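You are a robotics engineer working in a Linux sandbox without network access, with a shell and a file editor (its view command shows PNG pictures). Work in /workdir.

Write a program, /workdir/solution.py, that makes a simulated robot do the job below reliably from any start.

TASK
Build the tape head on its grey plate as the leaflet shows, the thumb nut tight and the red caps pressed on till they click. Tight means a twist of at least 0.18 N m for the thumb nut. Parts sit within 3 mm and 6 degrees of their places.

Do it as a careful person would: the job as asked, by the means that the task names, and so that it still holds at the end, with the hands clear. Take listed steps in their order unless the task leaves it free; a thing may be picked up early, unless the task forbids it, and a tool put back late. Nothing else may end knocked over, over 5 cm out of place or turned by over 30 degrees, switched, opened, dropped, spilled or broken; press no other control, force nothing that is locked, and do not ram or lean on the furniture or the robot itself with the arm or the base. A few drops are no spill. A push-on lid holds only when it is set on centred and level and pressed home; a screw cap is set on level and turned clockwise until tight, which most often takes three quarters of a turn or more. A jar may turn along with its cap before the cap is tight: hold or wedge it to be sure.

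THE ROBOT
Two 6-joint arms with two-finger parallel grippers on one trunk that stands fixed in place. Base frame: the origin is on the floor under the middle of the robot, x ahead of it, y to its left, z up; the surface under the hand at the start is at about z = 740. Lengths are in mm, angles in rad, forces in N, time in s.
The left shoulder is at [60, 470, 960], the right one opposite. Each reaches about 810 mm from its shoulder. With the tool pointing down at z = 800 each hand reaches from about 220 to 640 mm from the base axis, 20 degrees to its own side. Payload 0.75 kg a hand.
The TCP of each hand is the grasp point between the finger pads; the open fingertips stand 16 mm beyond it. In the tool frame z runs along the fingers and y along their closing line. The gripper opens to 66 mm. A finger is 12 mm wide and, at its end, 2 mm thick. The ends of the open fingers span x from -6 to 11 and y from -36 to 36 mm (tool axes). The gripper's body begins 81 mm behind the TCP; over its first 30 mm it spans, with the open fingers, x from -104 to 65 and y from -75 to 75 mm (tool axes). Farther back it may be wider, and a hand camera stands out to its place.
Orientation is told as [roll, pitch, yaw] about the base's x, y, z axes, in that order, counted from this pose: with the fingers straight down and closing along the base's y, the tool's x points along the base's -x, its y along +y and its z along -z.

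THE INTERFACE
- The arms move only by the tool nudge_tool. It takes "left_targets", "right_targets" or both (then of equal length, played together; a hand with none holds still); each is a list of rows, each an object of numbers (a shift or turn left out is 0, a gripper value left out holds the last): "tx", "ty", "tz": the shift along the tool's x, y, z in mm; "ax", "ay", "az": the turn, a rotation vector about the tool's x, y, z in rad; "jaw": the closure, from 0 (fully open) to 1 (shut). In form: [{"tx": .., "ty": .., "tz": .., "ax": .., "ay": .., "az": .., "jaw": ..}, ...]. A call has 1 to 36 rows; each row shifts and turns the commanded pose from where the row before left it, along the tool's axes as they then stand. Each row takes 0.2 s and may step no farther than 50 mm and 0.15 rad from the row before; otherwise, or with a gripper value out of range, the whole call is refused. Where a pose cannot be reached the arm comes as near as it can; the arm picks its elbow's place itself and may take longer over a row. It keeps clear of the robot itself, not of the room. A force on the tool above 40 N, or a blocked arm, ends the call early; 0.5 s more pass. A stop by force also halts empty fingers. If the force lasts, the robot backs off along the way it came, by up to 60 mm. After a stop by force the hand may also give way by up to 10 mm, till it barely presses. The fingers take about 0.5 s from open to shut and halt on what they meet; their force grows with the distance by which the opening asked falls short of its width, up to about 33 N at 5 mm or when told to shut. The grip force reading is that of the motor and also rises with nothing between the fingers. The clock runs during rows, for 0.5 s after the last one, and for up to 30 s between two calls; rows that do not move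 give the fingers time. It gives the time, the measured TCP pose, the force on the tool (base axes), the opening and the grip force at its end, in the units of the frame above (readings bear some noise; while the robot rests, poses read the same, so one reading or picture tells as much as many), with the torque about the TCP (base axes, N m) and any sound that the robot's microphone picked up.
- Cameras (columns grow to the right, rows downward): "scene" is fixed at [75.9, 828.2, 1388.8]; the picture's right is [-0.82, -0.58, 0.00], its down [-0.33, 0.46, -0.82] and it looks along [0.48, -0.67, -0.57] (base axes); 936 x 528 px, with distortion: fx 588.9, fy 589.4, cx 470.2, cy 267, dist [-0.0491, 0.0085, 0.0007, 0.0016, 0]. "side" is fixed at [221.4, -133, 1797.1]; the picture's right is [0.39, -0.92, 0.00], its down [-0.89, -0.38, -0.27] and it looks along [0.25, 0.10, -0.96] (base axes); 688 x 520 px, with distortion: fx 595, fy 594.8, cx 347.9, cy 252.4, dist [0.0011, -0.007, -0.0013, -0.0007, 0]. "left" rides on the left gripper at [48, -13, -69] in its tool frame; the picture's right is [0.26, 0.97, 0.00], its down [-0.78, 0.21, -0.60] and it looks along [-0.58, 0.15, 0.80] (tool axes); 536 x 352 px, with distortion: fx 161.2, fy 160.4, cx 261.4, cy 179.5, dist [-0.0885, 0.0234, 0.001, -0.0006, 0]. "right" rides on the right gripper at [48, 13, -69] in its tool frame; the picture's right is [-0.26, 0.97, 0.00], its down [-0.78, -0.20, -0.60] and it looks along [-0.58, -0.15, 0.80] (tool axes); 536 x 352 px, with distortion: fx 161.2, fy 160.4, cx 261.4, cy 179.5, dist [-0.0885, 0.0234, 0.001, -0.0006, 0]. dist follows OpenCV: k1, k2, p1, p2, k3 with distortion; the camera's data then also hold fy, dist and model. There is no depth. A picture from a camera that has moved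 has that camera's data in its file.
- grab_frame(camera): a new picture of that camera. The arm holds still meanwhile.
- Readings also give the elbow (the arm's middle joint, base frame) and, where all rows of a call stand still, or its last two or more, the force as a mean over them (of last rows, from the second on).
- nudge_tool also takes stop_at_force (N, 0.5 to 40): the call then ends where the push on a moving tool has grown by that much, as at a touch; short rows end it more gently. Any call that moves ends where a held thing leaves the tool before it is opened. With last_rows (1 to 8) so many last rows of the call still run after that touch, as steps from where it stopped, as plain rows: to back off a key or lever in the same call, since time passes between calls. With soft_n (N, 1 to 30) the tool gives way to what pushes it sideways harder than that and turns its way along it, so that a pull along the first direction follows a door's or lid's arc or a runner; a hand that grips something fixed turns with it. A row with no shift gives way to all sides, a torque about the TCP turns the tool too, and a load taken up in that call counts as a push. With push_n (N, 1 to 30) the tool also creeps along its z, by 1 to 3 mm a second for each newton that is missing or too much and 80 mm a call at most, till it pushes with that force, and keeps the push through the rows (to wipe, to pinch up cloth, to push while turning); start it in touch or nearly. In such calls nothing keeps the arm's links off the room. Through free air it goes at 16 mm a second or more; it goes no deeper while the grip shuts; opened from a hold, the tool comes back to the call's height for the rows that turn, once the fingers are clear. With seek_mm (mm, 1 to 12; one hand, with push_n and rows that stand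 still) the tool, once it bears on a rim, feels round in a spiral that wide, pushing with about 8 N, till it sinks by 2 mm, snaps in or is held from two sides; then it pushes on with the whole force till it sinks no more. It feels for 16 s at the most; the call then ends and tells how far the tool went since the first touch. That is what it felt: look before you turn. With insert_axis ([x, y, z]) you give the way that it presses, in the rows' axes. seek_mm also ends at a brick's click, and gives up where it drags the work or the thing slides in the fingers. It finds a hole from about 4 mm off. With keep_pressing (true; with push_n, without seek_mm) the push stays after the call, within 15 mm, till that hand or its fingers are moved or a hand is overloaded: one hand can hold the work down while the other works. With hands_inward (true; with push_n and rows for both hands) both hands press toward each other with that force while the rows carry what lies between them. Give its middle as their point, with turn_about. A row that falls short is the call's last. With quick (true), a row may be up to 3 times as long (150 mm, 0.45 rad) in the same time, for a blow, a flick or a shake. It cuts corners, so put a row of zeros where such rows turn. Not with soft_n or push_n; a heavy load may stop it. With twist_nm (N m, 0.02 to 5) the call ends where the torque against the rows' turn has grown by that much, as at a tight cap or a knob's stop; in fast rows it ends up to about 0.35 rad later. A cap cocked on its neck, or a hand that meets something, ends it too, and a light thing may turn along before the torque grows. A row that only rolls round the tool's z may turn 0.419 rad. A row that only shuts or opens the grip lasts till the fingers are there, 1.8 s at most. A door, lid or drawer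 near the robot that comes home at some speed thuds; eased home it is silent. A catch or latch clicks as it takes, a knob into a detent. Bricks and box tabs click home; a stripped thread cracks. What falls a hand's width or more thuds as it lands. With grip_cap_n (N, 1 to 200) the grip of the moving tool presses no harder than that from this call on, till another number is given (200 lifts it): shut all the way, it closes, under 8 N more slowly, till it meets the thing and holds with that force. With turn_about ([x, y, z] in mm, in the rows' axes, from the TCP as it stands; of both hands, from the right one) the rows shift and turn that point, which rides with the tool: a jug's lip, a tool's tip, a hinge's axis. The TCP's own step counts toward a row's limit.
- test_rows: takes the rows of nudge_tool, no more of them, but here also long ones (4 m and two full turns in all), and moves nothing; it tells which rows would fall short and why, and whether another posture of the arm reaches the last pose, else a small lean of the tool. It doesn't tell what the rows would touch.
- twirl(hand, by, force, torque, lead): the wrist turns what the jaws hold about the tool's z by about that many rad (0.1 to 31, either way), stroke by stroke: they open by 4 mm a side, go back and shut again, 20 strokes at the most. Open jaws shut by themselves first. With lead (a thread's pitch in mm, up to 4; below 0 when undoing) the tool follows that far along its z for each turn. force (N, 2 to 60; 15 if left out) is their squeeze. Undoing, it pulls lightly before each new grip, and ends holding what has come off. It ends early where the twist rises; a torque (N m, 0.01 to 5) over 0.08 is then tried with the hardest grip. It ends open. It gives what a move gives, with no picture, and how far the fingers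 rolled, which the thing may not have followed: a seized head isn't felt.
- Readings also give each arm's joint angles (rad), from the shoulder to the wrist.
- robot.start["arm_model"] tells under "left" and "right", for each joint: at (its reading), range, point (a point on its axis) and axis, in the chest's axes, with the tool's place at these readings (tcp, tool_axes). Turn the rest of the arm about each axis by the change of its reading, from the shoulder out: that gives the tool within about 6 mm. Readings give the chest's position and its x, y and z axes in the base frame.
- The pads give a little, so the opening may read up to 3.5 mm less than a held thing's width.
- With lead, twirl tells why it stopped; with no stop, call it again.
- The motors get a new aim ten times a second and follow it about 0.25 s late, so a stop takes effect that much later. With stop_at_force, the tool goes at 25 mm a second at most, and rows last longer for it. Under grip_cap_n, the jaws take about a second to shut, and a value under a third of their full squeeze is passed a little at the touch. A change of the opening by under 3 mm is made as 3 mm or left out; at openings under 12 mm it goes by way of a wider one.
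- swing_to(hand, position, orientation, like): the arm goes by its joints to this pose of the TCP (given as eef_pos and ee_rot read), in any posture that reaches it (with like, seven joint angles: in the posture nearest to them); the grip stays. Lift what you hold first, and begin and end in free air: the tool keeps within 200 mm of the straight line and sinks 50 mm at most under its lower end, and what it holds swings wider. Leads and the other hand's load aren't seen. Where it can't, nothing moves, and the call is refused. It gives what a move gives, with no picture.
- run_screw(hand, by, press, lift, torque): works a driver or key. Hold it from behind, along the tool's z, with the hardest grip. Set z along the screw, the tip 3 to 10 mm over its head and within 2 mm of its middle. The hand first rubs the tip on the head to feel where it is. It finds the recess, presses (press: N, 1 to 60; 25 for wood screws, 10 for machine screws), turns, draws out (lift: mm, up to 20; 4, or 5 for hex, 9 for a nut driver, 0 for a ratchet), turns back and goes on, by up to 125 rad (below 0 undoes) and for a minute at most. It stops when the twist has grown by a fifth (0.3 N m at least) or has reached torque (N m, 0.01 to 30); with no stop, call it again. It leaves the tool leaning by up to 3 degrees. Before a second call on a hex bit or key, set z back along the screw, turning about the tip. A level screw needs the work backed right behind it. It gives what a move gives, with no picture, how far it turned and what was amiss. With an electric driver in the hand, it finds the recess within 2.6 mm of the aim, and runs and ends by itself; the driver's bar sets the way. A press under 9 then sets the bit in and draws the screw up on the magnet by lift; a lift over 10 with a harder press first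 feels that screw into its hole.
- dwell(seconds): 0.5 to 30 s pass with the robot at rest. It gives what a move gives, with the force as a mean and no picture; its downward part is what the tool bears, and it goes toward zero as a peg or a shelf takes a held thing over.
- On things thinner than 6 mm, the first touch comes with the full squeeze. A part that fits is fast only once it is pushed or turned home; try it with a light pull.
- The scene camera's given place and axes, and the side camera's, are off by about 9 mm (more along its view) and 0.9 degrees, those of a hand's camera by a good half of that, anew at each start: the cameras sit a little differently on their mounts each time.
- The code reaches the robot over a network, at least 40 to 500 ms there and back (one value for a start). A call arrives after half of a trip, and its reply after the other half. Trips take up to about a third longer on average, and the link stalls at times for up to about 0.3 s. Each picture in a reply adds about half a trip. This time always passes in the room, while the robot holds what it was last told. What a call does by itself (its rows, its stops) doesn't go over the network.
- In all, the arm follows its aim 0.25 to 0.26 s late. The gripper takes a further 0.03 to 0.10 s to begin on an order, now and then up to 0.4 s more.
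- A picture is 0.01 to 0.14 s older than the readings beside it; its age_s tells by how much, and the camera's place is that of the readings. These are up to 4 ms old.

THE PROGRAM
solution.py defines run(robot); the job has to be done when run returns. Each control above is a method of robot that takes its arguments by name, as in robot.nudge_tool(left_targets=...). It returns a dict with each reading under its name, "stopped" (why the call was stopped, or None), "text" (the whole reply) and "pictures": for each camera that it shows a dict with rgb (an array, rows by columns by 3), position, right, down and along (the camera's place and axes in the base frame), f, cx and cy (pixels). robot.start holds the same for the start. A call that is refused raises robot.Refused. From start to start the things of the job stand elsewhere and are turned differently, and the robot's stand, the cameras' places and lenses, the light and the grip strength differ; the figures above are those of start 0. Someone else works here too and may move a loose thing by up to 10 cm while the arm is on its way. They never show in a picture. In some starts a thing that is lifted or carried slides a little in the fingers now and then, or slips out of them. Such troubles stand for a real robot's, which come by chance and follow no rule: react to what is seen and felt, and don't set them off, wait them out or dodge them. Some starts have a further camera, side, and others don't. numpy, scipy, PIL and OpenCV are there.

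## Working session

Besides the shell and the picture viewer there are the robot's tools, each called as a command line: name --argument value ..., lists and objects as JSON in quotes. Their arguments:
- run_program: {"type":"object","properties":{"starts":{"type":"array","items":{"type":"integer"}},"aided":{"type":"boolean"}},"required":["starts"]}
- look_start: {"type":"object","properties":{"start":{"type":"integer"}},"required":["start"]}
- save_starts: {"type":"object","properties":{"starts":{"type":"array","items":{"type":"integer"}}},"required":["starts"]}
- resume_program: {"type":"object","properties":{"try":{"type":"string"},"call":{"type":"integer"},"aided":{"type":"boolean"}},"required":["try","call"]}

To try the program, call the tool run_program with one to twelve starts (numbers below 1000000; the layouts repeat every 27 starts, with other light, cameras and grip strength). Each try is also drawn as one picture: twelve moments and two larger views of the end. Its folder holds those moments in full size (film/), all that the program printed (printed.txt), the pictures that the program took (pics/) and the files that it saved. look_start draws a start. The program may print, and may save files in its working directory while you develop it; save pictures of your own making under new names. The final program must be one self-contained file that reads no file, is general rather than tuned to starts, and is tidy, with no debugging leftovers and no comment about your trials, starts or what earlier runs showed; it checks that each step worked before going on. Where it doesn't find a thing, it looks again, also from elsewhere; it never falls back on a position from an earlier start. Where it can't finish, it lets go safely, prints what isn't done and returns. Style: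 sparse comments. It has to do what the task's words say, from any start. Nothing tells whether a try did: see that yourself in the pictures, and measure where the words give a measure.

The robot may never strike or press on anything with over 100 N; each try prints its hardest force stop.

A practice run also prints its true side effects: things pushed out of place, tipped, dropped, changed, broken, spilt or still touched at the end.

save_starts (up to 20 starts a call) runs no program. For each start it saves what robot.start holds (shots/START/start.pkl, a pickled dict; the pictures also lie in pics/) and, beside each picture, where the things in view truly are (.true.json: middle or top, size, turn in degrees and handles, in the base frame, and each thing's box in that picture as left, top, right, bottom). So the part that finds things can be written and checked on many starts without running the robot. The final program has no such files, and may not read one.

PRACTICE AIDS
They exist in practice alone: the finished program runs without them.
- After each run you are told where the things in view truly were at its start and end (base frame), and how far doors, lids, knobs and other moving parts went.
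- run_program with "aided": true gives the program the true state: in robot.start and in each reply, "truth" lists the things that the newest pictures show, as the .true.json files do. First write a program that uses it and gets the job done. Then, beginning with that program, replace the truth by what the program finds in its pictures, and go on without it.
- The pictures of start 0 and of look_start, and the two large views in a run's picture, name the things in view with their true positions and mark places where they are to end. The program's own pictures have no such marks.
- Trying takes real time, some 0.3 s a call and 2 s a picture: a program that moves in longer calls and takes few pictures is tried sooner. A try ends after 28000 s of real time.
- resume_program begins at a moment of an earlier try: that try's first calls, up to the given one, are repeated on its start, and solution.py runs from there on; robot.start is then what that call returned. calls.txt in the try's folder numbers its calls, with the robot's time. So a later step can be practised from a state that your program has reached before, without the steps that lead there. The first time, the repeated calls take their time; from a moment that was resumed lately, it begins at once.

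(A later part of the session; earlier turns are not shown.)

run_program --starts '[120,121,122,123,124,125,126,127,128,129,130,131]' --aided true

```text
start 120: the program ran to its end; ended at 1116 s after 581 calls; force stops 0; side effects: none; picture: runs/022_start120/film.png
truly, at the start (base frame, mm): brake ring middle [331.0, 470.0, 745.0], turned 55.0 degrees; reel hub middle [382.0, 324.0, 757.0], turned -74.0 degrees; amber tape roll middle [559.0, 366.0, 755.0], turned 75.0 degrees; clamp disc middle [557.0, -286.0, 748.0], turned -148.0 degrees; spacer sleeve middle [443.0, -345.0, 746.0], turned 23.0 degrees; guide roller middle [308.0, 29.0, 759.0], turned -40.0 degrees; pinch roller middle [316.0, -213.0, 759.0], turned -158.0 degrees; guide roller middle [339.0, -281.0, 759.0], turned 131.0 degrees; felt wiper middle [433.0, -147.0, 763.0], turned 97.0 degrees; thumb nut middle [448.0, -106.0, 748.0], turned 91.0 degrees; retaining cap middle [330.0, -33.0, 747.0], turned 43.0 degrees; retaining cap middle [290.0, -115.0, 747.0], turned 82.0 degrees; retaining cap middle [340.0, -119.0, 747.0], turned 136.0 degrees; red lead middle [333.0, -450.0, 743.0]; tape head plate middle [435.0, 78.0, 789.0], turned -90.0 degrees; red plug middle [219.0, -434.0, 746.0], turned -90.0 degrees
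truly, at the end (base frame, mm): brake ring middle [435.0, 138.0, 759.0], turned 13.0 degrees; reel hub middle [435.0, 138.0, 781.0], turned -90.0 degrees; amber tape roll middle [436.0, 138.0, 783.0], turned 25.0 degrees; clamp disc middle [435.0, 138.0, 806.0], turned -157.0 degrees; spacer sleeve middle [435.0, 138.0, 820.0], turned 28.0 degrees; guide roller middle [477.0, 50.0, 783.0], turned 1.0 degrees; pinch roller middle [399.0, 26.0, 783.0], turned 167.0 degrees; guide roller middle [471.0, -19.0, 783.0], turned 98.0 degrees; felt wiper middle [395.0, -25.0, 777.0], turned 90.0 degrees; thumb nut middle [435.0, 138.0, 834.0], turned 109.0 degrees; retaining cap middle [399.0, 26.0, 810.0], turned 43.0 degrees; retaining cap middle [477.0, 50.0, 810.0], turned 122.0 degrees; retaining cap middle [471.0, -20.0, 810.0], turned 149.0 degrees; red plug middle [219.0, -434.0, 746.0], turned -90.0 degrees; red plug middle [219.0, -466.0, 746.0], turned -90.0 degrees; red lead middle [333.0, -450.0, 743.0]
[]

start 121: the program ran to its end; ended at 1018 s after 662 calls; force stops 0; side effects: none; picture: runs/022_start121/film.png
truly, at the start (base frame, mm): brake ring middle [370.0, 441.0, 745.0], turned 161.0 degrees; reel hub middle [416.0, 294.0, 757.0], turned 20.0 degrees; amber tape roll middle [622.0, 466.0, 755.0], turned -67.0 degrees; clamp disc middle [667.0, -263.0, 748.0], turned -12.0 degrees; spacer sleeve middle [507.0, -230.0, 746.0], turned 6.0 degrees; guide roller middle [552.0, -213.0, 759.0], turned -25.0 degrees; pinch roller middle [365.0, 26.0, 759.0], turned 118.0 degrees; guide roller middle [383.0, -249.0, 759.0], turned -127.0 degrees; felt wiper middle [688.0, -169.0, 763.0], turned 130.0 degrees; thumb nut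 middle [366.0, -186.0, 748.0], turned -61.0 degrees; retaining cap middle [367.0, 83.0, 747.0], turned -126.0 degrees; retaining cap middle [475.0, -284.0, 747.0], turned -104.0 degrees; retaining cap middle [403.0, -102.0, 747.0], turned -100.0 degrees; tape head plate middle [485.0, 78.0, 789.0], turned -90.0 degrees; leaflet middle [654.0, 86.0, 883.0], turned -89.0 degrees; red plug middle [269.0, -434.0, 746.0], turned -90.0 degrees
truly, at the end (base frame, mm): brake ring middle [485.0, 138.0, 759.0], turned 128.0 degrees; reel hub middle [485.0, 138.0, 781.0], turned 8.0 degrees; amber tape roll middle [486.0, 138.0, 783.0], turned -101.0 degrees; clamp disc middle [485.0, 138.0, 806.0], turned 65.0 degrees; spacer sleeve middle [485.0, 138.0, 820.0], turned 61.0 degrees; guide roller middle [527.0, 50.0, 783.0], turned -30.0 degrees; pinch roller middle [449.0, 26.0, 783.0], turned 133.0 degrees; guide roller middle [521.0, -20.0, 783.0], turned -163.0 degrees; felt wiper middle [445.0, -25.0, 777.0], turned 90.0 degrees; thumb nut middle [485.0, 138.0, 834.0], turned -75.0 degrees; retaining cap middle [449.0, 26.0, 810.0], turned -125.0 degrees; retaining cap middle [521.0, -20.0, 810.0], turned -128.0 degrees; retaining cap middle [527.0, 50.0, 810.0], turned -64.0 degrees; red plug middle [269.0, -434.0, 746.0], turned -90.0 degrees; red plug middle [269.0, -466.0, 746.0], turned -90.0 degrees; purple plug middle [269.0, -499.0, 746.0], turned -90.0 degrees
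[]

start 122: the program ran to its end; ended at 1207 s after 668 calls; force stops 0; side effects: none; picture: runs/022_start122/film.png
truly, at the start (base frame, mm): brake ring middle [346.0, 444.0, 745.0], turned 29.0 degrees; reel hub middle [378.0, 318.0, 757.0], turned 82.0 degrees; amber tape roll middle [609.0, 423.0, 755.0], turned 53.0 degrees; clamp disc middle [542.0, -322.0, 748.0], turned -32.0 degrees; spacer sleeve middle [408.0, -260.0, 746.0], turned 170.0 degrees; guide roller middle [433.0, -171.0, 759.0], turned 23.0 degrees; pinch roller middle [321.0, -110.0, 759.0], turned 61.0 degrees; guide roller middle [312.0, 116.0, 759.0], turned 92.0 degrees; felt wiper middle [294.0, -231.0, 763.0], turned -42.0 degrees; thumb nut middle [380.0, -114.0, 748.0], turned -52.0 degrees; retaining cap middle [519.0, -217.0, 747.0], turned -163.0 degrees; retaining cap middle [646.0, -248.0, 747.0], turned 78.0 degrees; retaining cap middle [368.0, -192.0, 747.0], turned 9.0 degrees; tape head plate middle [435.0, 78.0, 789.0], turned -90.0 degrees; leaflet middle [611.0, 78.0, 883.0], turned -90.0 degrees; red plug middle [219.0, -434.0, 746.0], turned -90.0 degrees
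truly, at the end (base frame, mm): brake ring middle [435.0, 139.0, 759.0], turned -8.0 degrees; reel hub middle [435.0, 139.0, 781.0], turned 64.0 degrees; amber tape roll middle [435.0, 138.0, 783.0], turned 63.0 degrees; clamp disc middle [435.0, 138.0, 806.0], turned 53.0 degrees; spacer sleeve middle [435.0, 138.0, 820.0], turned 152.0 degrees; guide roller middle [471.0, -20.0, 783.0], turned 58.0 degrees; pinch roller middle [399.0, 26.0, 783.0], turned 116.0 degrees; guide roller middle [477.0, 50.0, 783.0], turned 83.0 degrees; felt wiper middle [395.0, -25.0, 777.0], turned -90.0 degrees; thumb nut middle [435.0, 138.0, 834.0], turned -28.0 degrees; retaining cap middle [399.0, 26.0, 810.0], turned -139.0 degrees; retaining cap middle [477.0, 50.0, 810.0], turned 156.0 degrees; retaining cap middle [471.0, -20.0, 810.0], turned -63.0 degrees; red plug middle [219.0, -434.0, 746.0], turned -90.0 degrees; red plug middle [219.0, -466.0, 746.0], turned -90.0 degrees; red lead middle [333.0, -450.0, 743.0]
[]

start 123: the program ran to its end; ended at 983 s after 666 calls; force stops 0; side effects: none; picture: runs/022_start123/film.png
truly, at the start (base frame, mm): brake ring middle [473.0, 274.0, 745.0], turned 14.0 degrees; reel hub middle [348.0, 313.0, 757.0], turned -1.0 degrees; amber tape roll middle [544.0, 388.0, 755.0], turned -2.0 degrees; clamp disc middle [471.0, -265.0, 748.0], turned 170.0 degrees; spacer sleeve middle [471.0, -91.0, 746.0], turned 147.0 degrees; guide roller middle [474.0, -158.0, 759.0], turned 48.0 degrees; pinch roller middle [318.0, -97.0, 759.0], turned 90.0 degrees; guide roller middle [326.0, -46.0, 759.0], turned 61.0 degrees; felt wiper middle [302.0, -282.0, 763.0], turned -158.0 degrees; thumb nut middle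 [324.0, -162.0, 748.0], turned 180.0 degrees; retaining cap middle [273.0, 127.0, 747.0], turned -29.0 degrees; retaining cap middle [309.0, 18.0, 747.0], turned 60.0 degrees; retaining cap middle [647.0, -257.0, 747.0], turned -26.0 degrees; tape head plate middle [435.0, 78.0, 789.0], turned -90.0 degrees; leaflet middle [610.0, 90.0, 883.0], turned -90.0 degrees; red lead middle [333.0, -450.0, 743.0]
truly, at the end (base frame, mm): brake ring middle [435.0, 138.0, 759.0], turned -62.0 degrees; reel hub middle [435.0, 138.0, 781.0], turned -14.0 degrees; amber tape roll middle [434.0, 139.0, 783.0], turned -34.0 degrees; clamp disc middle [435.0, 138.0, 806.0], turned 159.0 degrees; spacer sleeve middle [434.0, 138.0, 820.0], turned 180.0 degrees; guide roller middle [471.0, -20.0, 783.0], turned 60.0 degrees; pinch roller middle [399.0, 26.0, 783.0], turned 103.0 degrees; guide roller middle [477.0, 50.0, 783.0], turned 96.0 degrees; felt wiper middle [395.0, -25.0, 777.0], turned -90.0 degrees; thumb nut middle [435.0, 138.0, 834.0], turned -146.0 degrees; retaining cap middle [477.0, 50.0, 810.0], turned -33.0 degrees; retaining cap middle [399.0, 26.0, 810.0], turned 85.0 degrees; retaining cap middle [471.0, -20.0, 810.0], turned 64.0 degrees; red plug middle [219.0, -434.0, 746.0], turned -90.0 degrees; red plug middle [219.0, -466.0, 746.0], turned -90.0 degrees; red lead middle [333.0, -450.0, 743.0]
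[]

start 124: the program ran to its end; ended at 814 s after 396 calls; force stops 1, the hardest at 40 N; side effects: none; picture: runs/022_start124/film.png
truly, at the start (base frame, mm): brake ring middle [334.0, 474.0, 745.0], turned -14.0 degrees; reel hub middle [356.0, 308.0, 757.0], turned 13.0 degrees; amber tape roll middle [537.0, 431.0, 755.0], turned 45.0 degrees; clamp disc middle [597.0, -218.0, 748.0], turned -128.0 degrees; spacer sleeve middle [486.0, -94.0, 746.0], turned 164.0 degrees; guide roller middle [305.0, -216.0, 759.0], turned 151.0 degrees; pinch roller middle [331.0, -108.0, 759.0], turned 113.0 degrees; guide roller middle [395.0, -141.0, 759.0], turned 168.0 degrees; felt wiper middle [425.0, -221.0, 763.0], turned 41.0 degrees; thumb nut middle [496.0, -235.0, 748.0], turned 56.0 degrees; retaining cap middle [313.0, 103.0, 747.0], turned 25.0 degrees; retaining cap middle [325.0, -29.0, 747.0], turned 46.0 degrees; retaining cap middle [502.0, -336.0, 747.0], turned 134.0 degrees; tape head plate middle [435.0, 78.0, 789.0], turned -90.0 degrees; red lead middle [333.0, -450.0, 743.0]; red plug middle [219.0, -434.0, 746.0], turned -90.0 degrees
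truly, at the end (base frame, mm): brake ring middle [435.0, 138.0, 759.0], turned -56.0 degrees; reel hub middle [435.0, 138.0, 781.0], turned -1.0 degrees; amber tape roll middle [434.0, 138.0, 783.0], turned 6.0 degrees; clamp disc middle [313.0, 116.0, 758.0], turned -93.0 degrees; spacer sleeve middle [486.0, -94.0, 746.0], turned 164.0 degrees; guide roller middle [305.0, -216.0, 759.0], turned 151.0 degrees; pinch roller middle [331.0, -108.0, 759.0], turned 113.0 degrees; guide roller middle [395.0, -141.0, 759.0], turned 168.0 degrees; felt wiper middle [425.0, -221.0, 763.0], turned 41.0 degrees; thumb nut middle [496.0, -235.0, 748.0], turned 56.0 degrees; retaining cap middle [322.0, 92.0, 747.0], turned 27.0 degrees; retaining cap middle [325.0, -29.0, 747.0], turned 46.0 degrees; retaining cap middle [502.0, -336.0, 747.0], turned 134.0 degrees; red plug middle [219.0, -434.0, 746.0], turned -90.0 degrees; red lead middle [333.0, -450.0, 743.0]; red plug middle [219.0, -466.0, 746.0], turned -90.0 degrees
Stopped no clamp disc is to be seen
['clamp disc', 'spacer sleeve', 'thumb nut', 'pinch roller', 'guide roller', 'guide roller', 'red cap', 'red cap', 'red cap', 'felt wiper']

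start 125: the program ran to its end; ended at 914 s after 595 calls; force stops 0; side effects: none; picture: runs/022_start125/film.png
truly, at the start (base frame, mm): brake ring middle [469.0, 279.0, 745.0], turned -85.0 degrees; reel hub middle [331.0, 318.0, 757.0], turned 166.0 degrees; amber tape roll middle [550.0, 521.0, 755.0], turned 40.0 degrees; clamp disc middle [617.0, -274.0, 748.0], turned -97.0 degrees; spacer sleeve middle [429.0, -171.0, 746.0], turned 122.0 degrees; guide roller middle [301.0, 58.0, 759.0], turned 156.0 degrees; pinch roller middle [490.0, -251.0, 759.0], turned -170.0 degrees; guide roller middle [480.0, -324.0, 759.0], turned -139.0 degrees; felt wiper middle [285.0, -84.0, 763.0], turned 146.0 degrees; thumb nut middle [351.0, -319.0, 748.0], turned -94.0 degrees; retaining cap middle [306.0, 153.0, 747.0], turned 137.0 degrees; retaining cap middle [617.0, -169.0, 747.0], turned -118.0 degrees; retaining cap middle [361.0, -162.0, 747.0], turned -172.0 degrees; red lead middle [333.0, -450.0, 743.0]; tape head plate middle [435.0, 78.0, 789.0], turned -90.0 degrees; red plug middle [219.0, -434.0, 746.0], turned -90.0 degrees
truly, at the end (base frame, mm): brake ring middle [435.0, 138.0, 759.0], turned -153.0 degrees; reel hub middle [435.0, 138.0, 781.0], turned 153.0 degrees; amber tape roll middle [435.0, 139.0, 783.0], turned -8.0 degrees; clamp disc middle [435.0, 138.0, 806.0], turned -93.0 degrees; spacer sleeve middle [435.0, 138.0, 820.0], turned 175.0 degrees; guide roller middle [477.0, 50.0, 783.0], turned 179.0 degrees; pinch roller middle [399.0, 26.0, 783.0], turned -116.0 degrees; guide roller middle [471.0, -20.0, 783.0], turned -77.0 degrees; felt wiper middle [395.0, -25.0, 777.0], turned 90.0 degrees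; thumb nut middle [435.0, 138.0, 834.0], turned -62.0 degrees; retaining cap middle [399.0, 26.0, 810.0], turned 137.0 degrees; retaining cap middle [471.0, -20.0, 810.0], turned -89.0 degrees; retaining cap middle [477.0, 50.0, 810.0], turned 152.0 degrees; red plug middle [219.0, -434.0, 746.0], turned -90.0 degrees; red plug middle [219.0, -466.0, 746.0], turned -90.0 degrees; red lead middle [333.0, -450.0, 743.0]
[]

start 126: the program ran to its end; ended at 1196 s after 663 calls; force stops 0; side effects: none; picture: runs/022_start126/film.png
truly, at the start (base frame, mm): brake ring middle [346.0, 451.0, 745.0], turned 174.0 degrees; reel hub middle [404.0, 305.0, 757.0], turned 46.0 degrees; amber tape roll middle [581.0, 416.0, 755.0], turned 108.0 degrees; clamp disc middle [655.0, -295.0, 748.0], turned 6.0 degrees; spacer sleeve middle [517.0, -124.0, 746.0], turned 59.0 degrees; guide roller middle [424.0, -207.0, 759.0], turned 119.0 degrees; pinch roller middle [363.0, -260.0, 759.0], turned -47.0 degrees; guide roller middle [373.0, 41.0, 759.0], turned 10.0 degrees; felt wiper middle [448.0, -152.0, 763.0], turned -114.0 degrees; thumb nut middle [341.0, -134.0, 748.0], turned -66.0 degrees; retaining cap middle [532.0, -180.0, 747.0], turned -143.0 degrees; retaining cap middle [348.0, -3.0, 747.0], turned 153.0 degrees; retaining cap middle [420.0, -293.0, 747.0], turned -116.0 degrees; tape head plate middle [485.0, 78.0, 789.0], turned -90.0 degrees; leaflet middle [653.0, 74.0, 883.0], turned -87.0 degrees; red plug middle [269.0, -434.0, 746.0], turned -90.0 degrees
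truly, at the end (base frame, mm): brake ring middle [485.0, 138.0, 759.0], turned 139.0 degrees; reel hub middle [485.0, 138.0, 781.0], turned 34.0 degrees; amber tape roll middle [485.0, 139.0, 783.0], turned 82.0 degrees; clamp disc middle [485.0, 138.0, 806.0], turned 11.0 degrees; spacer sleeve middle [485.0, 138.0, 820.0], turned 93.0 degrees; guide roller middle [521.0, -20.0, 783.0], turned 83.0 degrees; pinch roller middle [449.0, 26.0, 783.0], turned -75.0 degrees; guide roller middle [527.0, 51.0, 783.0], turned 39.0 degrees; felt wiper middle [445.0, -25.0, 777.0], turned -90.0 degrees; thumb nut middle [485.0, 138.0, 834.0], turned -75.0 degrees; retaining cap middle [521.0, -20.0, 810.0], turned -175.0 degrees; retaining cap middle [449.0, 26.0, 810.0], turned 155.0 degrees; retaining cap middle [527.0, 50.0, 810.0], turned -127.0 degrees; red plug middle [269.0, -434.0, 746.0], turned -90.0 degrees; red plug middle [269.0, -466.0, 746.0], turned -90.0 degrees; purple plug middle [269.0, -499.0, 746.0], turned -90.0 degrees
[]

start 127: the program ran to its end; ended at 1068 s after 598 calls; force stops 0; side effects: none; picture: runs/022_start127/film.png
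truly, at the start (base frame, mm): brake ring middle [341.0, 447.0, 745.0], turned -86.0 degrees; reel hub middle [383.0, 318.0, 757.0], turned 144.0 degrees; amber tape roll middle [582.0, 445.0, 755.0], turned 178.0 degrees; clamp disc middle [547.0, -268.0, 748.0], turned 87.0 degrees; spacer sleeve middle [397.0, -273.0, 746.0], turned 54.0 degrees; guide roller middle [327.0, -118.0, 759.0], turned 49.0 degrees; pinch roller middle [302.0, 149.0, 759.0], turned -163.0 degrees; guide roller middle [312.0, 70.0, 759.0], turned 29.0 degrees; felt wiper middle [340.0, -255.0, 763.0], turned -137.0 degrees; thumb nut middle [642.0, -330.0, 748.0], turned 109.0 degrees; retaining cap middle [375.0, -183.0, 747.0], turned 140.0 degrees; retaining cap middle [287.0, 21.0, 747.0], turned -88.0 degrees; retaining cap middle [329.0, -319.0, 747.0], turned -9.0 degrees; tape head plate middle [435.0, 78.0, 789.0], turned -90.0 degrees; leaflet middle [602.0, 86.0, 883.0], turned -90.0 degrees; red plug middle [219.0, -434.0, 746.0], turned -90.0 degrees
truly, at the end (base frame, mm): brake ring middle [435.0, 138.0, 759.0], turned -119.0 degrees; reel hub middle [435.0, 138.0, 781.0], turned 124.0 degrees; amber tape roll middle [435.0, 137.0, 783.0], turned 135.0 degrees; clamp disc middle [435.0, 138.0, 806.0], turned 73.0 degrees; spacer sleeve middle [435.0, 138.0, 820.0], turned 16.0 degrees; guide roller middle [471.0, -20.0, 783.0], turned 48.0 degrees; pinch roller middle [399.0, 26.0, 783.0], turned -162.0 degrees; guide roller middle [477.0, 50.0, 783.0], turned 58.0 degrees; felt wiper middle [395.0, -25.0, 777.0], turned -90.0 degrees; thumb nut middle [435.0, 138.0, 834.0], turned 90.0 degrees; retaining cap middle [471.0, -20.0, 810.0], turned -137.0 degrees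; retaining cap middle [399.0, 26.0, 810.0], turned -69.0 degrees; retaining cap middle [477.0, 50.0, 810.0], turned -23.0 degrees; red plug middle [219.0, -434.0, 746.0], turned -90.0 degrees; red plug middle [219.0, -466.0, 746.0], turned -90.0 degrees; red lead middle [333.0, -450.0, 743.0]
[]

start 128: the program ran to its end; ended at 794 s after 423 calls; force stops 0; side effects: none; picture: runs/022_start128/film.png
truly, at the start (base frame, mm): brake ring middle [418.0, 511.0, 745.0], turned -103.0 degrees; reel hub middle [431.0, 363.0, 757.0], turned 12.0 degrees; amber tape roll middle [645.0, 454.0, 755.0], turned 78.0 degrees; clamp disc middle [609.0, -201.0, 748.0], turned 108.0 degrees; spacer sleeve middle [357.0, -263.0, 746.0], turned -130.0 degrees; guide roller middle [371.0, -9.0, 759.0], turned 175.0 degrees; pinch roller middle [412.0, -72.0, 759.0], turned -39.0 degrees; guide roller middle [519.0, -154.0, 759.0], turned 172.0 degrees; felt wiper middle [344.0, 197.0, 763.0], turned 23.0 degrees; thumb nut middle [449.0, -148.0, 748.0], turned 16.0 degrees; retaining cap middle [435.0, -195.0, 747.0], turned 85.0 degrees; retaining cap middle [397.0, -182.0, 747.0], turned 138.0 degrees; retaining cap middle [404.0, -316.0, 747.0], turned -177.0 degrees; tape head plate middle [485.0, 128.0, 789.0], turned -90.0 degrees; leaflet middle [658.0, 128.0, 883.0], turned -91.0 degrees; red plug middle [269.0, -384.0, 746.0], turned -90.0 degrees
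truly, at the end (base frame, mm): brake ring middle [485.0, 188.0, 759.0], turned -141.0 degrees; reel hub middle [485.0, 188.0, 781.0], turned -7.0 degrees; amber tape roll middle [486.0, 188.0, 783.0], turned 11.0 degrees; clamp disc middle [485.0, 188.0, 806.0], turned 177.0 degrees; spacer sleeve middle [485.0, 188.0, 820.0], turned -109.0 degrees; guide roller middle [371.0, -9.0, 759.0], turned 175.0 degrees; pinch roller middle [412.0, -72.0, 759.0], turned -39.0 degrees; guide roller middle [519.0, -154.0, 759.0], turned 172.0 degrees; felt wiper middle [344.0, 197.0, 763.0], turned 23.0 degrees; thumb nut middle [485.0, 188.0, 834.0], turned 141.0 degrees; retaining cap middle [435.0, -195.0, 747.0], turned 85.0 degrees; retaining cap middle [397.0, -182.0, 747.0], turned 138.0 degrees; retaining cap middle [404.0, -316.0, 747.0], turned -177.0 degrees; red plug middle [269.0, -416.0, 746.0], turned -90.0 degrees; red plug middle [269.0, -384.0, 746.0], turned -90.0 degrees; purple plug middle [269.0, -449.0, 746.0], turned -90.0 degrees
Stopped no thumb nut is to be seen
['thumb nut', 'pinch roller', 'guide roller', 'guide roller', 'red cap', 'red cap', 'red cap', 'felt wiper']

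start 129: the program ran to its end; ended at 892 s after 602 calls; force stops 0; side effects: none; picture: runs/022_start129/film.png
truly, at the start (base frame, mm): brake ring middle [311.0, 175.0, 745.0], turned 102.0 degrees; reel hub middle [386.0, 314.0, 757.0], turned 47.0 degrees; amber tape roll middle [572.0, 435.0, 755.0], turned -63.0 degrees; clamp disc middle [573.0, -235.0, 748.0], turned 44.0 degrees; spacer sleeve middle [454.0, -251.0, 746.0], turned -150.0 degrees; guide roller middle [352.0, -295.0, 759.0], turned 168.0 degrees; pinch roller middle [418.0, -121.0, 759.0], turned -5.0 degrees; guide roller middle [308.0, -163.0, 759.0], turned 165.0 degrees; felt wiper middle [581.0, -331.0, 763.0], turned 167.0 degrees; thumb nut middle [518.0, -341.0, 748.0], turned -127.0 degrees; retaining cap middle [288.0, -86.0, 747.0], turned -42.0 degrees; retaining cap middle [316.0, 115.0, 747.0], turned -83.0 degrees; retaining cap middle [295.0, 69.0, 747.0], turned -40.0 degrees; tape head plate middle [435.0, 78.0, 789.0], turned -90.0 degrees; red lead middle [333.0, -450.0, 743.0]; leaflet middle [598.0, 58.0, 883.0], turned -91.0 degrees
truly, at the end (base frame, mm): brake ring middle [435.0, 138.0, 759.0], turned 111.0 degrees; reel hub middle [435.0, 138.0, 781.0], turned 32.0 degrees; amber tape roll middle [436.0, 137.0, 783.0], turned -98.0 degrees; clamp disc middle [435.0, 138.0, 806.0], turned 96.0 degrees; spacer sleeve middle [435.0, 138.0, 820.0], turned -167.0 degrees; guide roller middle [477.0, 50.0, 783.0], turned -130.0 degrees; pinch roller middle [399.0, 26.0, 783.0], turned 16.0 degrees; guide roller middle [471.0, -20.0, 783.0], turned -150.0 degrees; felt wiper middle [395.0, -25.0, 777.0], turned -90.0 degrees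; thumb nut middle [435.0, 138.0, 834.0], turned -90.0 degrees; retaining cap middle [477.0, 50.0, 810.0], turned -28.0 degrees; retaining cap middle [471.0, -20.0, 810.0], turned -91.0 degrees; retaining cap middle [399.0, 26.0, 810.0], turned -50.0 degrees; red plug middle [219.0, -434.0, 746.0], turned -90.0 degrees; red plug middle [219.0, -466.0, 746.0], turned -90.0 degrees; red lead middle [333.0, -450.0, 743.0]
[]

start 130: the program ran to its end; ended at 1069 s after 727 calls; force stops 0; side effects: none; picture: runs/022_start130/film.png
truly, at the start (base frame, mm): brake ring middle [395.0, 449.0, 745.0], turned -12.0 degrees; reel hub middle [404.0, 306.0, 757.0], turned 129.0 degrees; amber tape roll middle [635.0, 435.0, 755.0], turned -14.0 degrees; clamp disc middle [639.0, -271.0, 748.0], turned 160.0 degrees; spacer sleeve middle [366.0, -232.0, 746.0], turned -150.0 degrees; guide roller middle [497.0, -99.0, 759.0], turned -10.0 degrees; pinch roller middle [506.0, -238.0, 759.0], turned 93.0 degrees; guide roller middle [534.0, -146.0, 759.0], turned 176.0 degrees; felt wiper middle [429.0, -127.0, 763.0], turned 40.0 degrees; thumb nut middle [429.0, -276.0, 748.0], turned -63.0 degrees; retaining cap middle [360.0, 44.0, 747.0], turned 37.0 degrees; retaining cap middle [482.0, -291.0, 747.0], turned -159.0 degrees; retaining cap middle [378.0, -121.0, 747.0], turned -107.0 degrees; tape head plate middle [485.0, 78.0, 789.0], turned -90.0 degrees; leaflet middle [653.0, 86.0, 883.0], turned -93.0 degrees; red plug middle [269.0, -434.0, 746.0], turned -90.0 degrees
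truly, at the end (base frame, mm): brake ring middle [485.0, 138.0, 759.0], turned -47.0 degrees; reel hub middle [485.0, 138.0, 781.0], turned 117.0 degrees; amber tape roll middle [484.0, 139.0, 783.0], turned -63.0 degrees; clamp disc middle [485.0, 138.0, 806.0], turned -169.0 degrees; spacer sleeve middle [484.0, 138.0, 820.0], turned -113.0 degrees; guide roller middle [527.0, 50.0, 783.0], turned 41.0 degrees; pinch roller middle [449.0, 26.0, 783.0], turned 71.0 degrees; guide roller middle [521.0, -20.0, 783.0], turned 160.0 degrees; felt wiper middle [445.0, -25.0, 777.0], turned 90.0 degrees; thumb nut middle [485.0, 138.0, 834.0], turned -41.0 degrees; retaining cap middle [449.0, 26.0, 810.0], turned 34.0 degrees; retaining cap middle [521.0, -20.0, 810.0], turned 176.0 degrees; retaining cap middle [527.0, 50.0, 810.0], turned -87.0 degrees; red plug middle [269.0, -434.0, 746.0], turned -90.0 degrees; red plug middle [269.0, -466.0, 746.0], turned -90.0 degrees; purple plug middle [269.0, -499.0, 746.0], turned -90.0 degrees
[]

start 131: the program ran to its end; ended at 934 s after 592 calls; force stops 0; side effects: none; picture: runs/022_start131/film.png
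truly, at the start (base frame, mm): brake ring middle [320.0, 457.0, 745.0], turned 145.0 degrees; reel hub middle [382.0, 309.0, 757.0], turned -101.0 degrees; amber tape roll middle [552.0, 422.0, 755.0], turned 59.0 degrees; clamp disc middle [608.0, -326.0, 748.0], turned -173.0 degrees; spacer sleeve middle [400.0, -256.0, 746.0], turned -38.0 degrees; guide roller middle [330.0, 149.0, 759.0], turned 97.0 degrees; pinch roller middle [321.0, -206.0, 759.0], turned -23.0 degrees; guide roller middle [289.0, -34.0, 759.0], turned 14.0 degrees; felt wiper middle [448.0, -111.0, 763.0], turned -86.0 degrees; thumb nut middle [389.0, -149.0, 748.0], turned 11.0 degrees; retaining cap middle [335.0, -98.0, 747.0], turned 142.0 degrees; retaining cap middle [342.0, -154.0, 747.0], turned 149.0 degrees; retaining cap middle [505.0, -260.0, 747.0], turned -136.0 degrees; tape head plate middle [435.0, 78.0, 789.0], turned -90.0 degrees; leaflet middle [611.0, 78.0, 883.0], turned -90.0 degrees; red lead middle [333.0, -450.0, 743.0]
truly, at the end (base frame, mm): brake ring middle [435.0, 138.0, 759.0], turned 93.0 degrees; reel hub middle [434.0, 138.0, 781.0], turned -116.0 degrees; amber tape roll middle [435.0, 139.0, 783.0], turned 21.0 degrees; clamp disc middle [435.0, 138.0, 806.0], turned -175.0 degrees; spacer sleeve middle [435.0, 138.0, 820.0], turned -47.0 degrees; guide roller middle [471.0, -20.0, 783.0], turned 129.0 degrees; pinch roller middle [399.0, 26.0, 783.0], turned -53.0 degrees; guide roller middle [477.0, 50.0, 783.0], turned 60.0 degrees; felt wiper middle [395.0, -25.0, 777.0], turned -90.0 degrees; thumb nut middle [435.0, 138.0, 834.0], turned 26.0 degrees; retaining cap middle [399.0, 26.0, 810.0], turned 153.0 degrees; retaining cap middle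 [471.0, -20.0, 810.0], turned 94.0 degrees; retaining cap middle [477.0, 50.0, 810.0], turned -155.0 degrees; red plug middle [219.0, -434.0, 746.0], turned -90.0 degrees; red plug middle [219.0, -466.0, 746.0], turned -90.0 degrees; red lead middle [333.0, -450.0, 743.0]
[]
```

```bash
cd /workdir; ls runs/022_start124; grep -n -E "PLAN|TROUBLE|FORGET|SLID|ONPIN|BLOCKED|heard|EARLY" runs/022_start124/debug.txt | cut -c1-200 | head -40; echo; grep -n -E "PLAN|TROUBLE|FORGET|SLID|ONPIN|BLOCKED|heard|EARLY" runs/022_start128/debug.txt | cut -c1-200 | head -50; cat dev/harness.py
```

```text
calls.txt
debug.txt
film
film.png
follow.pkl
job100.pkl
job168.pkl
job21.pkl
job60.pkl
log.pkl
o0000.jpg
o0005.jpg
o0007.jpg
o0009.jpg
o0012.jpg
o0014.jpg
o0016.jpg
o0019.jpg
o0021.jpg
o0024.jpg
o0027.jpg
o0032.jpg
o0034.jpg
o0038.jpg
o0060.jpg
o0062.jpg
o0064.jpg
o0067.jpg
o0070.jpg
o0076.jpg
o0078.jpg
o0082.jpg
o0100.jpg
o0103.jpg
o0106.jpg
o0109.jpg
o0112.jpg
o0115.jpg
o0123.jpg
o0125.jpg
o0129.jpg
o0141.jpg
o0151.jpg
o0166.jpg
o0168.jpg
o0172.jpg
o0174.jpg
o0177.jpg
o0180.jpg
o0185.jpg
o0187.jpg
o0191.jpg
o0203.jpg
o0215.jpg
o0223.jpg
o0233.jpg
o0235.jpg
o0243.jpg
o0247.jpg
o0250.jpg
o0258.jpg
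o0261.jpg
o0264.jpg
o0266.jpg
o0269.jpg
o0272.jpg
o0274.jpg
o0277.jpg
o0280.jpg
o0286.jpg
o0289.jpg
o0292.jpg
o0300.jpg
o0303.jpg
o0306.jpg
o0308.jpg
o0312.jpg
o0314.jpg
o0316.jpg
o0320.jpg
o0323.jpg
o0326.jpg
o0328.jpg
o0331.jpg
o0333.jpg
o0336.jpg
o0339.jpg
o0342.jpg
o0344.jpg
o0347.jpg
o0349.jpg
o0353.jpg
o0356.jpg
o0359.jpg
o0361.jpg
o0364.jpg
o0366.jpg
o0369.jpg
o0372.jpg
o0375.jpg
o0377.jpg
o0380.jpg
o0382.jpg
o0385.jpg
o0388.jpg
o0391.jpg
o0393.jpg
o0395.jpg
pics
poses.pkl
printed.txt
solution.py
20:FORGET red cap [317.74 113.1 ]
24:FORGET tape roll [539.64 410.41]
32:FORGET guide roller [ 378.91 -141.98]
37:FORGET thumb nut [ 473.21 -244.15]
38:FORGET red cap [ 473.28 -345.65]
44:FORGET tape roll [529.88 424.06]
49:FORGET brake ring [365.06 474.97]
53:PLAN brake ring 2.0 left 0.0 False 0.021761479192349224 None -0.7245111568703138
55:FORGET reel hub [375.61 307.47]
60:FORGET tape roll [527.59 415.88]
86:ONPIN None
93:ONPIN None
95:FORGET red cap [316.54 106.48]
98:PLAN reel hub 0.2 left 0.0 False -0.5158104388355743 None -0.7247584952333401
100:FORGET red cap [319.66 -27.1 ]
101:FORGET tape roll [535.84 421.67]
110:FORGET red cap [295.3  104.81]
132:ONPIN None
136:FORGET felt wiper [ 405.18 -225.91]
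140:ONPIN None
142:FORGET red cap [ 477.76 -331.48]
145:ONPIN None
147:FORGET red cap [317.34 106.33]
149:PLAN tape roll 0.9 left 0.15 False -0.11908266445240623 None -0.7244204431155474
158:FORGET pinch roller [ 319.96 -106.81]
159:FORGET red cap [319.61 -27.66]
163:FORGET felt wiper [ 405.09 -226.66]
170:BLOCKED
179:BLOCKED
183:FORGET guide roller [ 380.98 -144.08]
198:FORGET tape roll [441.24 131.68]
199:TROUBLE Retry('it is not seen in its place')
203:ONPIN [437.17 135.21  27.59]
205:PLAN clamp disc 2.0 right 0.7 False 1.223055352611743 None 1.0127297981345424
207:FORGET clamp disc [ 578.35 -236.46]
209:TROUBLE Retry('it is not where it was')
211:PLAN clamp disc 2.4 right 0.8 False 1.0436255473269502 None 0.7126931963458474
213:FORGET spacer sleeve [ 476.43 -103.78]
229:BLOCKED
231:SLID

36:PLAN brake ring 1.8 left 0.0 False 0.11209311788029833 None -0.5858713215387534
69:PLAN reel hub 0.2 left 0.0 False -0.2797659867284752 None -0.5861094600272657
99:PLAN tape roll 1.0 left 0.3 False 0.41733086484867293 None -0.7360270004668127
121:PLAN clamp disc 1.7 right 0.3 False 0.452835015473787 [358.  60.] 1.208586045840779
131:PLAN clamp disc 0.1 left 0.15 False -0.9374986996371344 None -0.437032347151578
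156:PLAN spacer sleeve 2.7 right 0.0 False 0.6167189627628495 [ 351.1 -100. ] 0.9041828595386745
166:PLAN spacer sleeve 1.2 left 0.45 False -1.0992669514735458 None -1.0372750667870383
189:PLAN thumb nut 1.9 right 0.15 False 0.694080969252639 [355.2  50. ] 1.204471313594039
196:TROUBLE Stopped('stopped in row 12 (right hand): the held thing left the tool; the commanded pose is now the measured one')
197:FORGET thumb nut [379.88  17.74]
200:PLAN thumb nut 1.1 left 0.15 False -0.8600069778742071 None -0.5869246838096833
210:SLID
218:BLOCKED
227:BLOCKED
236:BLOCKED
248:FORGET thumb nut [485.95 187.07]
249:TROUBLE Retry('it is not seen in its place')
251:ONPIN None
255:PLAN thumb nut 0.6 left 0.0 False -1.2696931996530516 None -0.5866445918061701
259:SLID
274:FORGET thumb nut [485.89 186.77]
275:TROUBLE Retry('it is not seen in its place')
277:ONPIN None
280:ONPIN None
283:ONPIN None
285:FORGET felt wiper [345.11 196.78]
287:ONPIN None
289:ONPIN None
294:ONPIN None
297:ONPIN None
300:ONPIN None
303:ONPIN None
305:ONPIN None
307:ONPIN None
309:ONPIN None
312:ONPIN None
316:ONPIN None
319:ONPIN None
322:ONPIN None
324:ONPIN None
327:ONPIN None
329:ONPIN None
331:ONPIN None

import pickle, time, os
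np.set_printoptions(precision=2,suppress=True,linewidth=190)
NAMES={'brake ring':RING,'reel hub':HUB,'amber tape roll':ROLL,'clamp disc':DISC,'spacer sleeve':SLEEVE,'thumb nut':NUT,'guide roller':GUIDE,'pinch roller':PINCH,'retaining cap':CAP,'felt wiper':WIPER,'tape head plate':PLATE}
import builtins
LOG=[]
say=builtins.print
def quiet():
    f=open('debug.txt','w')
    globals()['print']=lambda *a,**k: say(*a,**{**k,'file':f,'flush':True})
class Rec:
    def __init__(s,robot): s.r=robot; s.start=robot.start; s.Refused=robot.Refused; s.n=globals().get('N0',0); s.f=open('log.pkl','wb'); s.put(('start',{},robot.start)); s.truth=robot.start.get('truth'); s.spent={}; s.known={}
    def put(s,x): pickle.dump(x,s.f); s.f.flush()
    def __getattr__(s,n):
        def f(**k):
            t0=time.time(); r=getattr(s.r,n)(**k); s.spent[n]=round(s.spent.get(n,0)+time.time()-t0,1); s.n+=1; s.put((n,k,r))
            if r.get('truth'): s.truth=r['truth']; s.known.update({(t['name'],tuple(np.round(np.array(t['centre'])/9))):t for t in s.truth})
            extra=[l for l in r.get('text','').split('\n') if l and not l.startswith(('left_','right_','time_s','chest')) and 'joints allow' not in l]
            if extra and n!='grab_frame': print('   <%d %s>'%(s.n,n),' | '.join(extra)[:400])
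            return r
        return f
def draw(view,tracks,k=2):
    im=cv2.resize(np.clip(view.rgb,0,255).astype(np.uint8),None,fx=k,fy=k,interpolation=cv2.INTER_CUBIC)
    for t in tracks.values():
        for u,g in zip(t.pixels,t.good): cv2.circle(im,tuple(np.round((u*k+(k-1)/2)*4).astype(int)),2,(255,0,255) if g else (255,255,0),-1,cv2.LINE_AA,2)
    return im[::-1,::-1]

def spy(J,r):
    W=J.world; learn=W.learn
    def f(v,a,bodies):
        before=a.pose; tr=learn(v,a,bodies); d=as_six(inv(before)@a.pose)
        print(r.n,'look',a.name,d,' '.join(f'{b.kind.name.split()[-1]}:{t.size:.0f}/{t.match:.2f}' for b,t in tr.items()))
        if a.held and a.held in W.bodies: print('     held',W.state[a.held.slots],'w',a.opening,W.pose(a.held)[:3,3]+[0,0,740+a.held.kind.height/2],[(t['centre'],t['tilt']) for t in r.truth or [] if NAMES.get(t['name']) is a.held.kind])
        cv2.imwrite(f'o{r.n:04d}.jpg',draw(v,tr)[...,::-1])
        pickle.dump(dict(n=r.n,hand=a.name,camera=a.camera_at(W.state),tool=a.pose,opening=a.opening,bodies=[(id(b),b.kind.name,W.pose(b),'held' if isinstance(b.parent,Arm) else 'on' if b.parent else 'free') for b in W.bodies]),r.g); r.g.flush()
        return tr
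    W.learn=f; r.g=open('poses.pkl','wb')

import io
def _consts(): return {k:v for k,v in globals().items() if isinstance(v,(type,Kind)) and getattr(v,'__module__',None)==Job.__module__ or k=='HAND'}
def dump_job(J,path,extra=None):
    names={id(v):k for k,v in _consts().items()}
    class P(pickle.Pickler):
        def persistent_id(s,o):
            if o is J.robot: return 'robot'
            return names.get(id(o))
    learn=J.world.__dict__.pop('learn',None); J.finder=None
    keep=[(a,a.reply) for a in J.arms]
    for a in J.arms: a.reply={k:v for k,v in a.reply.items() if k!='pictures'}
    with open(path,'wb') as f: P(f).dump((J,extra))
    for a,x in keep: a.reply=x
    if learn: J.world.learn=learn
def load_job(path,robot):
    C=_consts()
    class U(pickle.Unpickler):
        def persistent_load(s,k): return robot if k=='robot' else C[k]
    J,e=U(open(path,"rb")).load()
    J.__dict__.setdefault("tried",[]); J.__dict__.setdefault("sounds",[])
    for a in J.arms: a.sounds=J.sounds
    for a in J.arms: a.__dict__.setdefault("adrift",False); a.__dict__.setdefault("shut",False)
    for s in J.sites: s.caught=s.entry-min(6,(s.entry-s.stop)/2)
    return J,e

def checkpoints(J,r):
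    fill=Job.fill
    def f(s,site):
        dump_job(J,f'job{r.n}.pkl'); print('CHECKPOINT',r.n,site.kind.name,'t',J.arms[0].reply['time_s'],J.arms[1].reply['time_s'])
        return fill(s,site)
    Job.fill=f

def report(J,r):
    W=J.world; T=[t for t in r.known.values() if t['name'] in NAMES]; out=[]
    P=W.pose(J.plate); used=set(); errs=[0]
    tp=[t for t in T if t['name']=='tape head plate']
    off=np.r_[P[:2,3]-tp[0]['centre'][:2]] if tp else np.zeros(2)
    for t in T:
        c=[(norm(W.pose(b)[:2,3]-t['centre'][:2]-off),i) for i,b in enumerate(W.bodies) if b.kind is NAMES[t['name']]]
        if c and min(c)[0]<20: used.add(min(c)[1]); errs.append(min(c)[0])
        else: out.append(f"MISS {t['name']}{t['centre'][:2]}")
    for i,b in enumerate(W.bodies):
        if b.kind in PARTS and i not in used: out.append(f'FALSE {b.kind.name}{W.pose(b)[:2,3]}')
    f=lambda k:[(inv(P)@W.pose(b))[:3,3].round().tolist()+[round(float(heading_of(W.pose(b))),2)] for b in W.bodies if b.kind is k]
    say('REPORT',P[:2,3],'off',off,'yaw %.2f'%heading_of(P),'front %.0f'%(J.front-P[0,3]),'err %.1f'%max(errs),'L',f(LEAFLET),'W',f(WALL),' '.join(out),[k.name for k in J.missing()],flush=True)
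```

View /workdir/runs/022_start124/film.png

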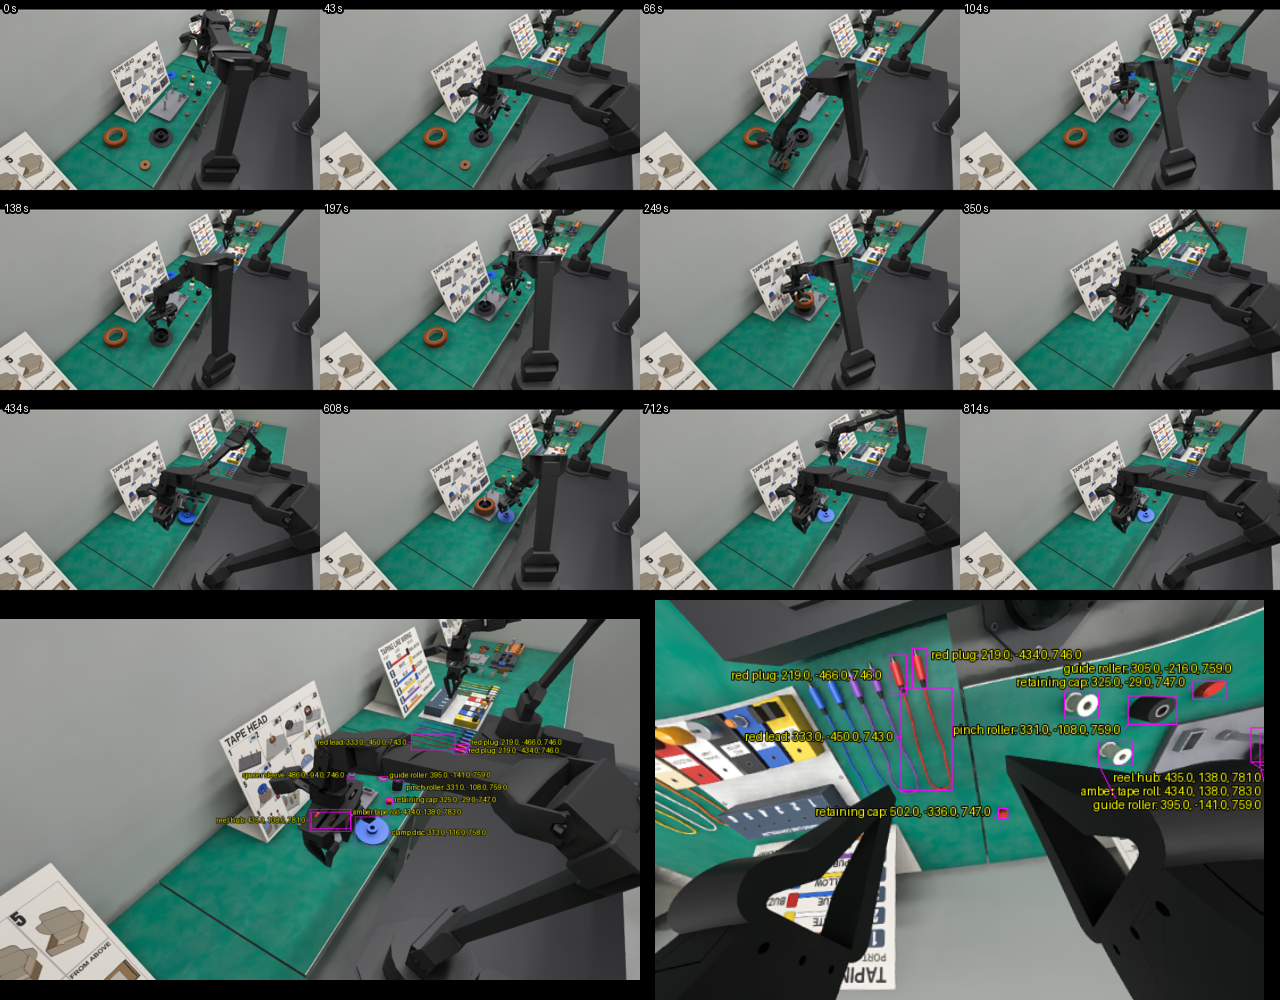

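```bash
cd /workdir && sed -n 1,75p runs/022_start124/debug.txt | cut -c1-260
```

```text
0 look left [0. 0. 0. 0. 0. 0.] fingers:129/0.95
0 look right [-0.  0.  0. -0.  0. -0.] fingers:129/0.98
5 look left [0. 0. 0. 0. 0. 0.] 
   plate 0.76275367
   try plate [433. 100.   0.] 130 1.00 636
   try plate [433. 100.   0.] 128 0.88 289
   leaflet 0.85981613
   try leaflet [532.96  76.01   0.  ] 67 0.90 119
   score 0.84   try felt wiper [ 393.   -222.24    0.  ] 80 0.95 118
   score 0.98   try guide roller [ 372.   -138.24    0.  ] 45 0.99 101
   score 0.55   try pinch roller [312.   -99.24   0.  ] 39 1.00 76
   score 0.86   try reel hub [381.   314.76   0.  ] 62 0.99 306
   score 0.98   try thumb nut [ 462.   -240.24    0.  ] 18 1.00 65
   score 0.92   try clamp disc [ 564.   -237.24    0.  ] 39 1.00 189
   score 0.99   try red cap [315.   -21.24   0.  ] 33 0.98 67
   score 0.97   try red cap [318.   113.76   0.  ] 27 0.64 45
   score 0.95   try spacer sleeve [ 468.   -102.24    0.  ] 12 1.00 53
   score 0.71   try brake ring [378.   479.76   0.  ] 38 1.00 130
7 look left [ 0.42  0.43  3.34 -7.49  2.82  2.87] plate:94/0.24 leaflet:40/0.10 wall:7/0.20 hub:86/0.14 cap:23/0.00 ring:52/0.15
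FORGET red cap [317.74 113.1 ]
   score 0.52   try pinch roller [315.   341.76   0.  ] 51 0.27 37
   score 0.62   try tape roll [537.   410.76   0.  ] 63 0.67 186
9 look left [0. 0. 0. 0. 0. 0.] plate:28/0.09 leaflet:47/0.18 wall:8/0.15 roll:110/0.11
FORGET tape roll [539.64 410.41]
   align 24
   score 0.89   try tape roll [540.   431.76   0.  ] 109 0.92 225
12 look right [  8.4    1.95   1.18  64.39  -4.86 102.82] plate:101/0.96 leaflet:81/0.43 wall:3/0.25 wiper:43/0.89 roller:32/1.00 roller:46/1.00 hub:16/1.00 nut:3/1.00 disc:18/1.00 cap:26/0.94 sleeve:13/1.00
   align -24
   score 0.96   try guide roller [ 279.   -207.24    0.  ] 42 1.00 93
   score 0.95   try red cap [318.   110.76   0.  ] 39 0.95 69
14 look right [  4.99  -0.92   4.36   2.89   6.95 -18.92] plate:40/0.06 leaflet:32/0.93 wall:7/0.00 wiper:51/0.11 roller:21/0.06 roller:71/0.09 nut:14/0.26 disc:38/0.56 cap:51/0.05 roller:56/0.13
FORGET guide roller [ 378.91 -141.98]
   score 0.85   try thumb nut [ 426.   -222.24    0.  ] 15 0.68 18
   no hole
   score 0.76   try red cap [ 477.   -345.24    0.  ] 25 0.98 63
16 look right [ 4.97 -0.92  0.04 -1.85  5.43 -3.94] plate:55/0.39 leaflet:41/0.71 wall:12/0.05 nut:29/0.13 disc:53/0.07 sleeve:19/0.18 cap:45/0.00
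FORGET thumb nut [ 473.21 -244.15]
FORGET red cap [ 473.28 -345.65]
   align 12
   score 0.62   try felt wiper [ 474.   -231.24    0.  ] 90 0.30 48
   score 0.99   try thumb nut [ 474.   -231.24    0.  ] 28 1.00 65
   score 0.93   try red cap [ 474.   -330.24    0.  ] 42 0.97 63
19 look left [ 4.7   1.48  2.59 -0.75  0.73 -8.52] plate:124/0.95 leaflet:18/1.00 wiper:18/0.83 roller:64/0.99 hub:67/0.99 cap:33/0.84 ring:63/1.00 roll:23/0.00 roller:32/1.00 cap:27/0.86
FORGET tape roll [529.88 424.06]
   score 0.97   try guide roller [ 381.   -144.24    0.  ] 30 0.98 84
   score 0.72   try spacer sleeve [273.   386.76   0.  ] 11 0.66 7
   no hole
21 look left [-0.01 -0.13 -0.43  0.61 -0.5   0.01] plate:78/0.44 leaflet:11/0.21 wall:7/0.29 hub:110/0.05 ring:69/0.00
FORGET brake ring [365.06 474.97]
   score 0.82   try tape roll [525.   416.76   0.  ] 63 0.97 188
   score 0.94   try brake ring [330.   476.76   0.  ] 77 1.00 125
CHECKPOINT 21 brake ring t 53.6 43.3
PLAN brake ring 2.0 left 0.0 False 0.021761479192349224 None -0.7245111568703138
24 look left [-1.83  0.43  2.97  1.28  1.27 -0.18] wall:8/0.27 hub:49/0.10 roll:37/0.26 ring:103/0.99
FORGET reel hub [375.61 307.47]
27 look left [-0.35  0.82  2.87  0.95  4.89  1.16] wall:0/0.00 roll:39/0.19 ring:105/0.99
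   load [(98, np.float64(0.98)), (98, np.float64(1.0))]
32 look left [-0.27 -0.15  0.6  -0.18  0.04 -0.47] plate:7/0.29 wall:5/0.07 roll:26/0.05 ring:79/0.98
     held [ 1.1  -0.02 -0.51 -0.42  2.36  0.  ] w 40.0 [325.89 467.91 763.28] [([335.0, 472.0, 766.0], 0)]
FORGET tape roll [527.59 415.88]
   load [(88, np.float64(0.97)), (88, np.float64(0.97))]
34 look left [ -4.24  -3.16   2.45   2.51 -11.44  -6.63] plate:136/0.98 leaflet:52/0.98 wiper:21/0.81 roller:82/0.98 cap:48/0.95 roller:8/0.91 cap:23/0.91 roller:40/0.99 ring:76/0.97
     held [ 2.07  0.12 -0.56 -0.89  3.3   0.03] w 40.0 [445.73 125.14 863.7 ] [([438.0, 130.0, 866.0], 1)]
   load [(86, np.float64(0.95)), (88, np.float64(0.97))]
38 look left [-1.52  0.5   0.04 -1.3  -1.78 -0.95] plate:132/0.95 leaflet:53/0.98 wiper:18/0.85 roller:76/0.98 cap:50/0.95 cap:43/0.72 roller:33/1.00 ring:76/0.95
     held [ 2.11  0.14 -0.59 -1.43  2.99  0.02] w 40.0 [442.52 133.8  848.62] [([435.0, 139.0, 851.0], 2)]
aligned [ 0.15  0.08 -0.44]
97.5 [-0.08 -0.28 -0.92] [-6.   5.5  1.6]
94.5 [ 0.84 -1.33  0.05] [-1.5  0.4  3.4]
90.5 [ 0.37 -1.32  0.08] [ 0.8 -2.2  1.6]
85.5 [ 1.71 -1.67  1.3 ] [ 2.3 -1.4  3.5]
79.5 [ 1.05 -0.98  0.69] [ 1.6 -2.2  4.7]
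73.5 [ 1.49 -0.41  5.39] [ 0.   0.2 11.1]
WIGGLE
73.5 [ 0.67  0.28 -0.69] [-1.1  1.7  2.6]
```

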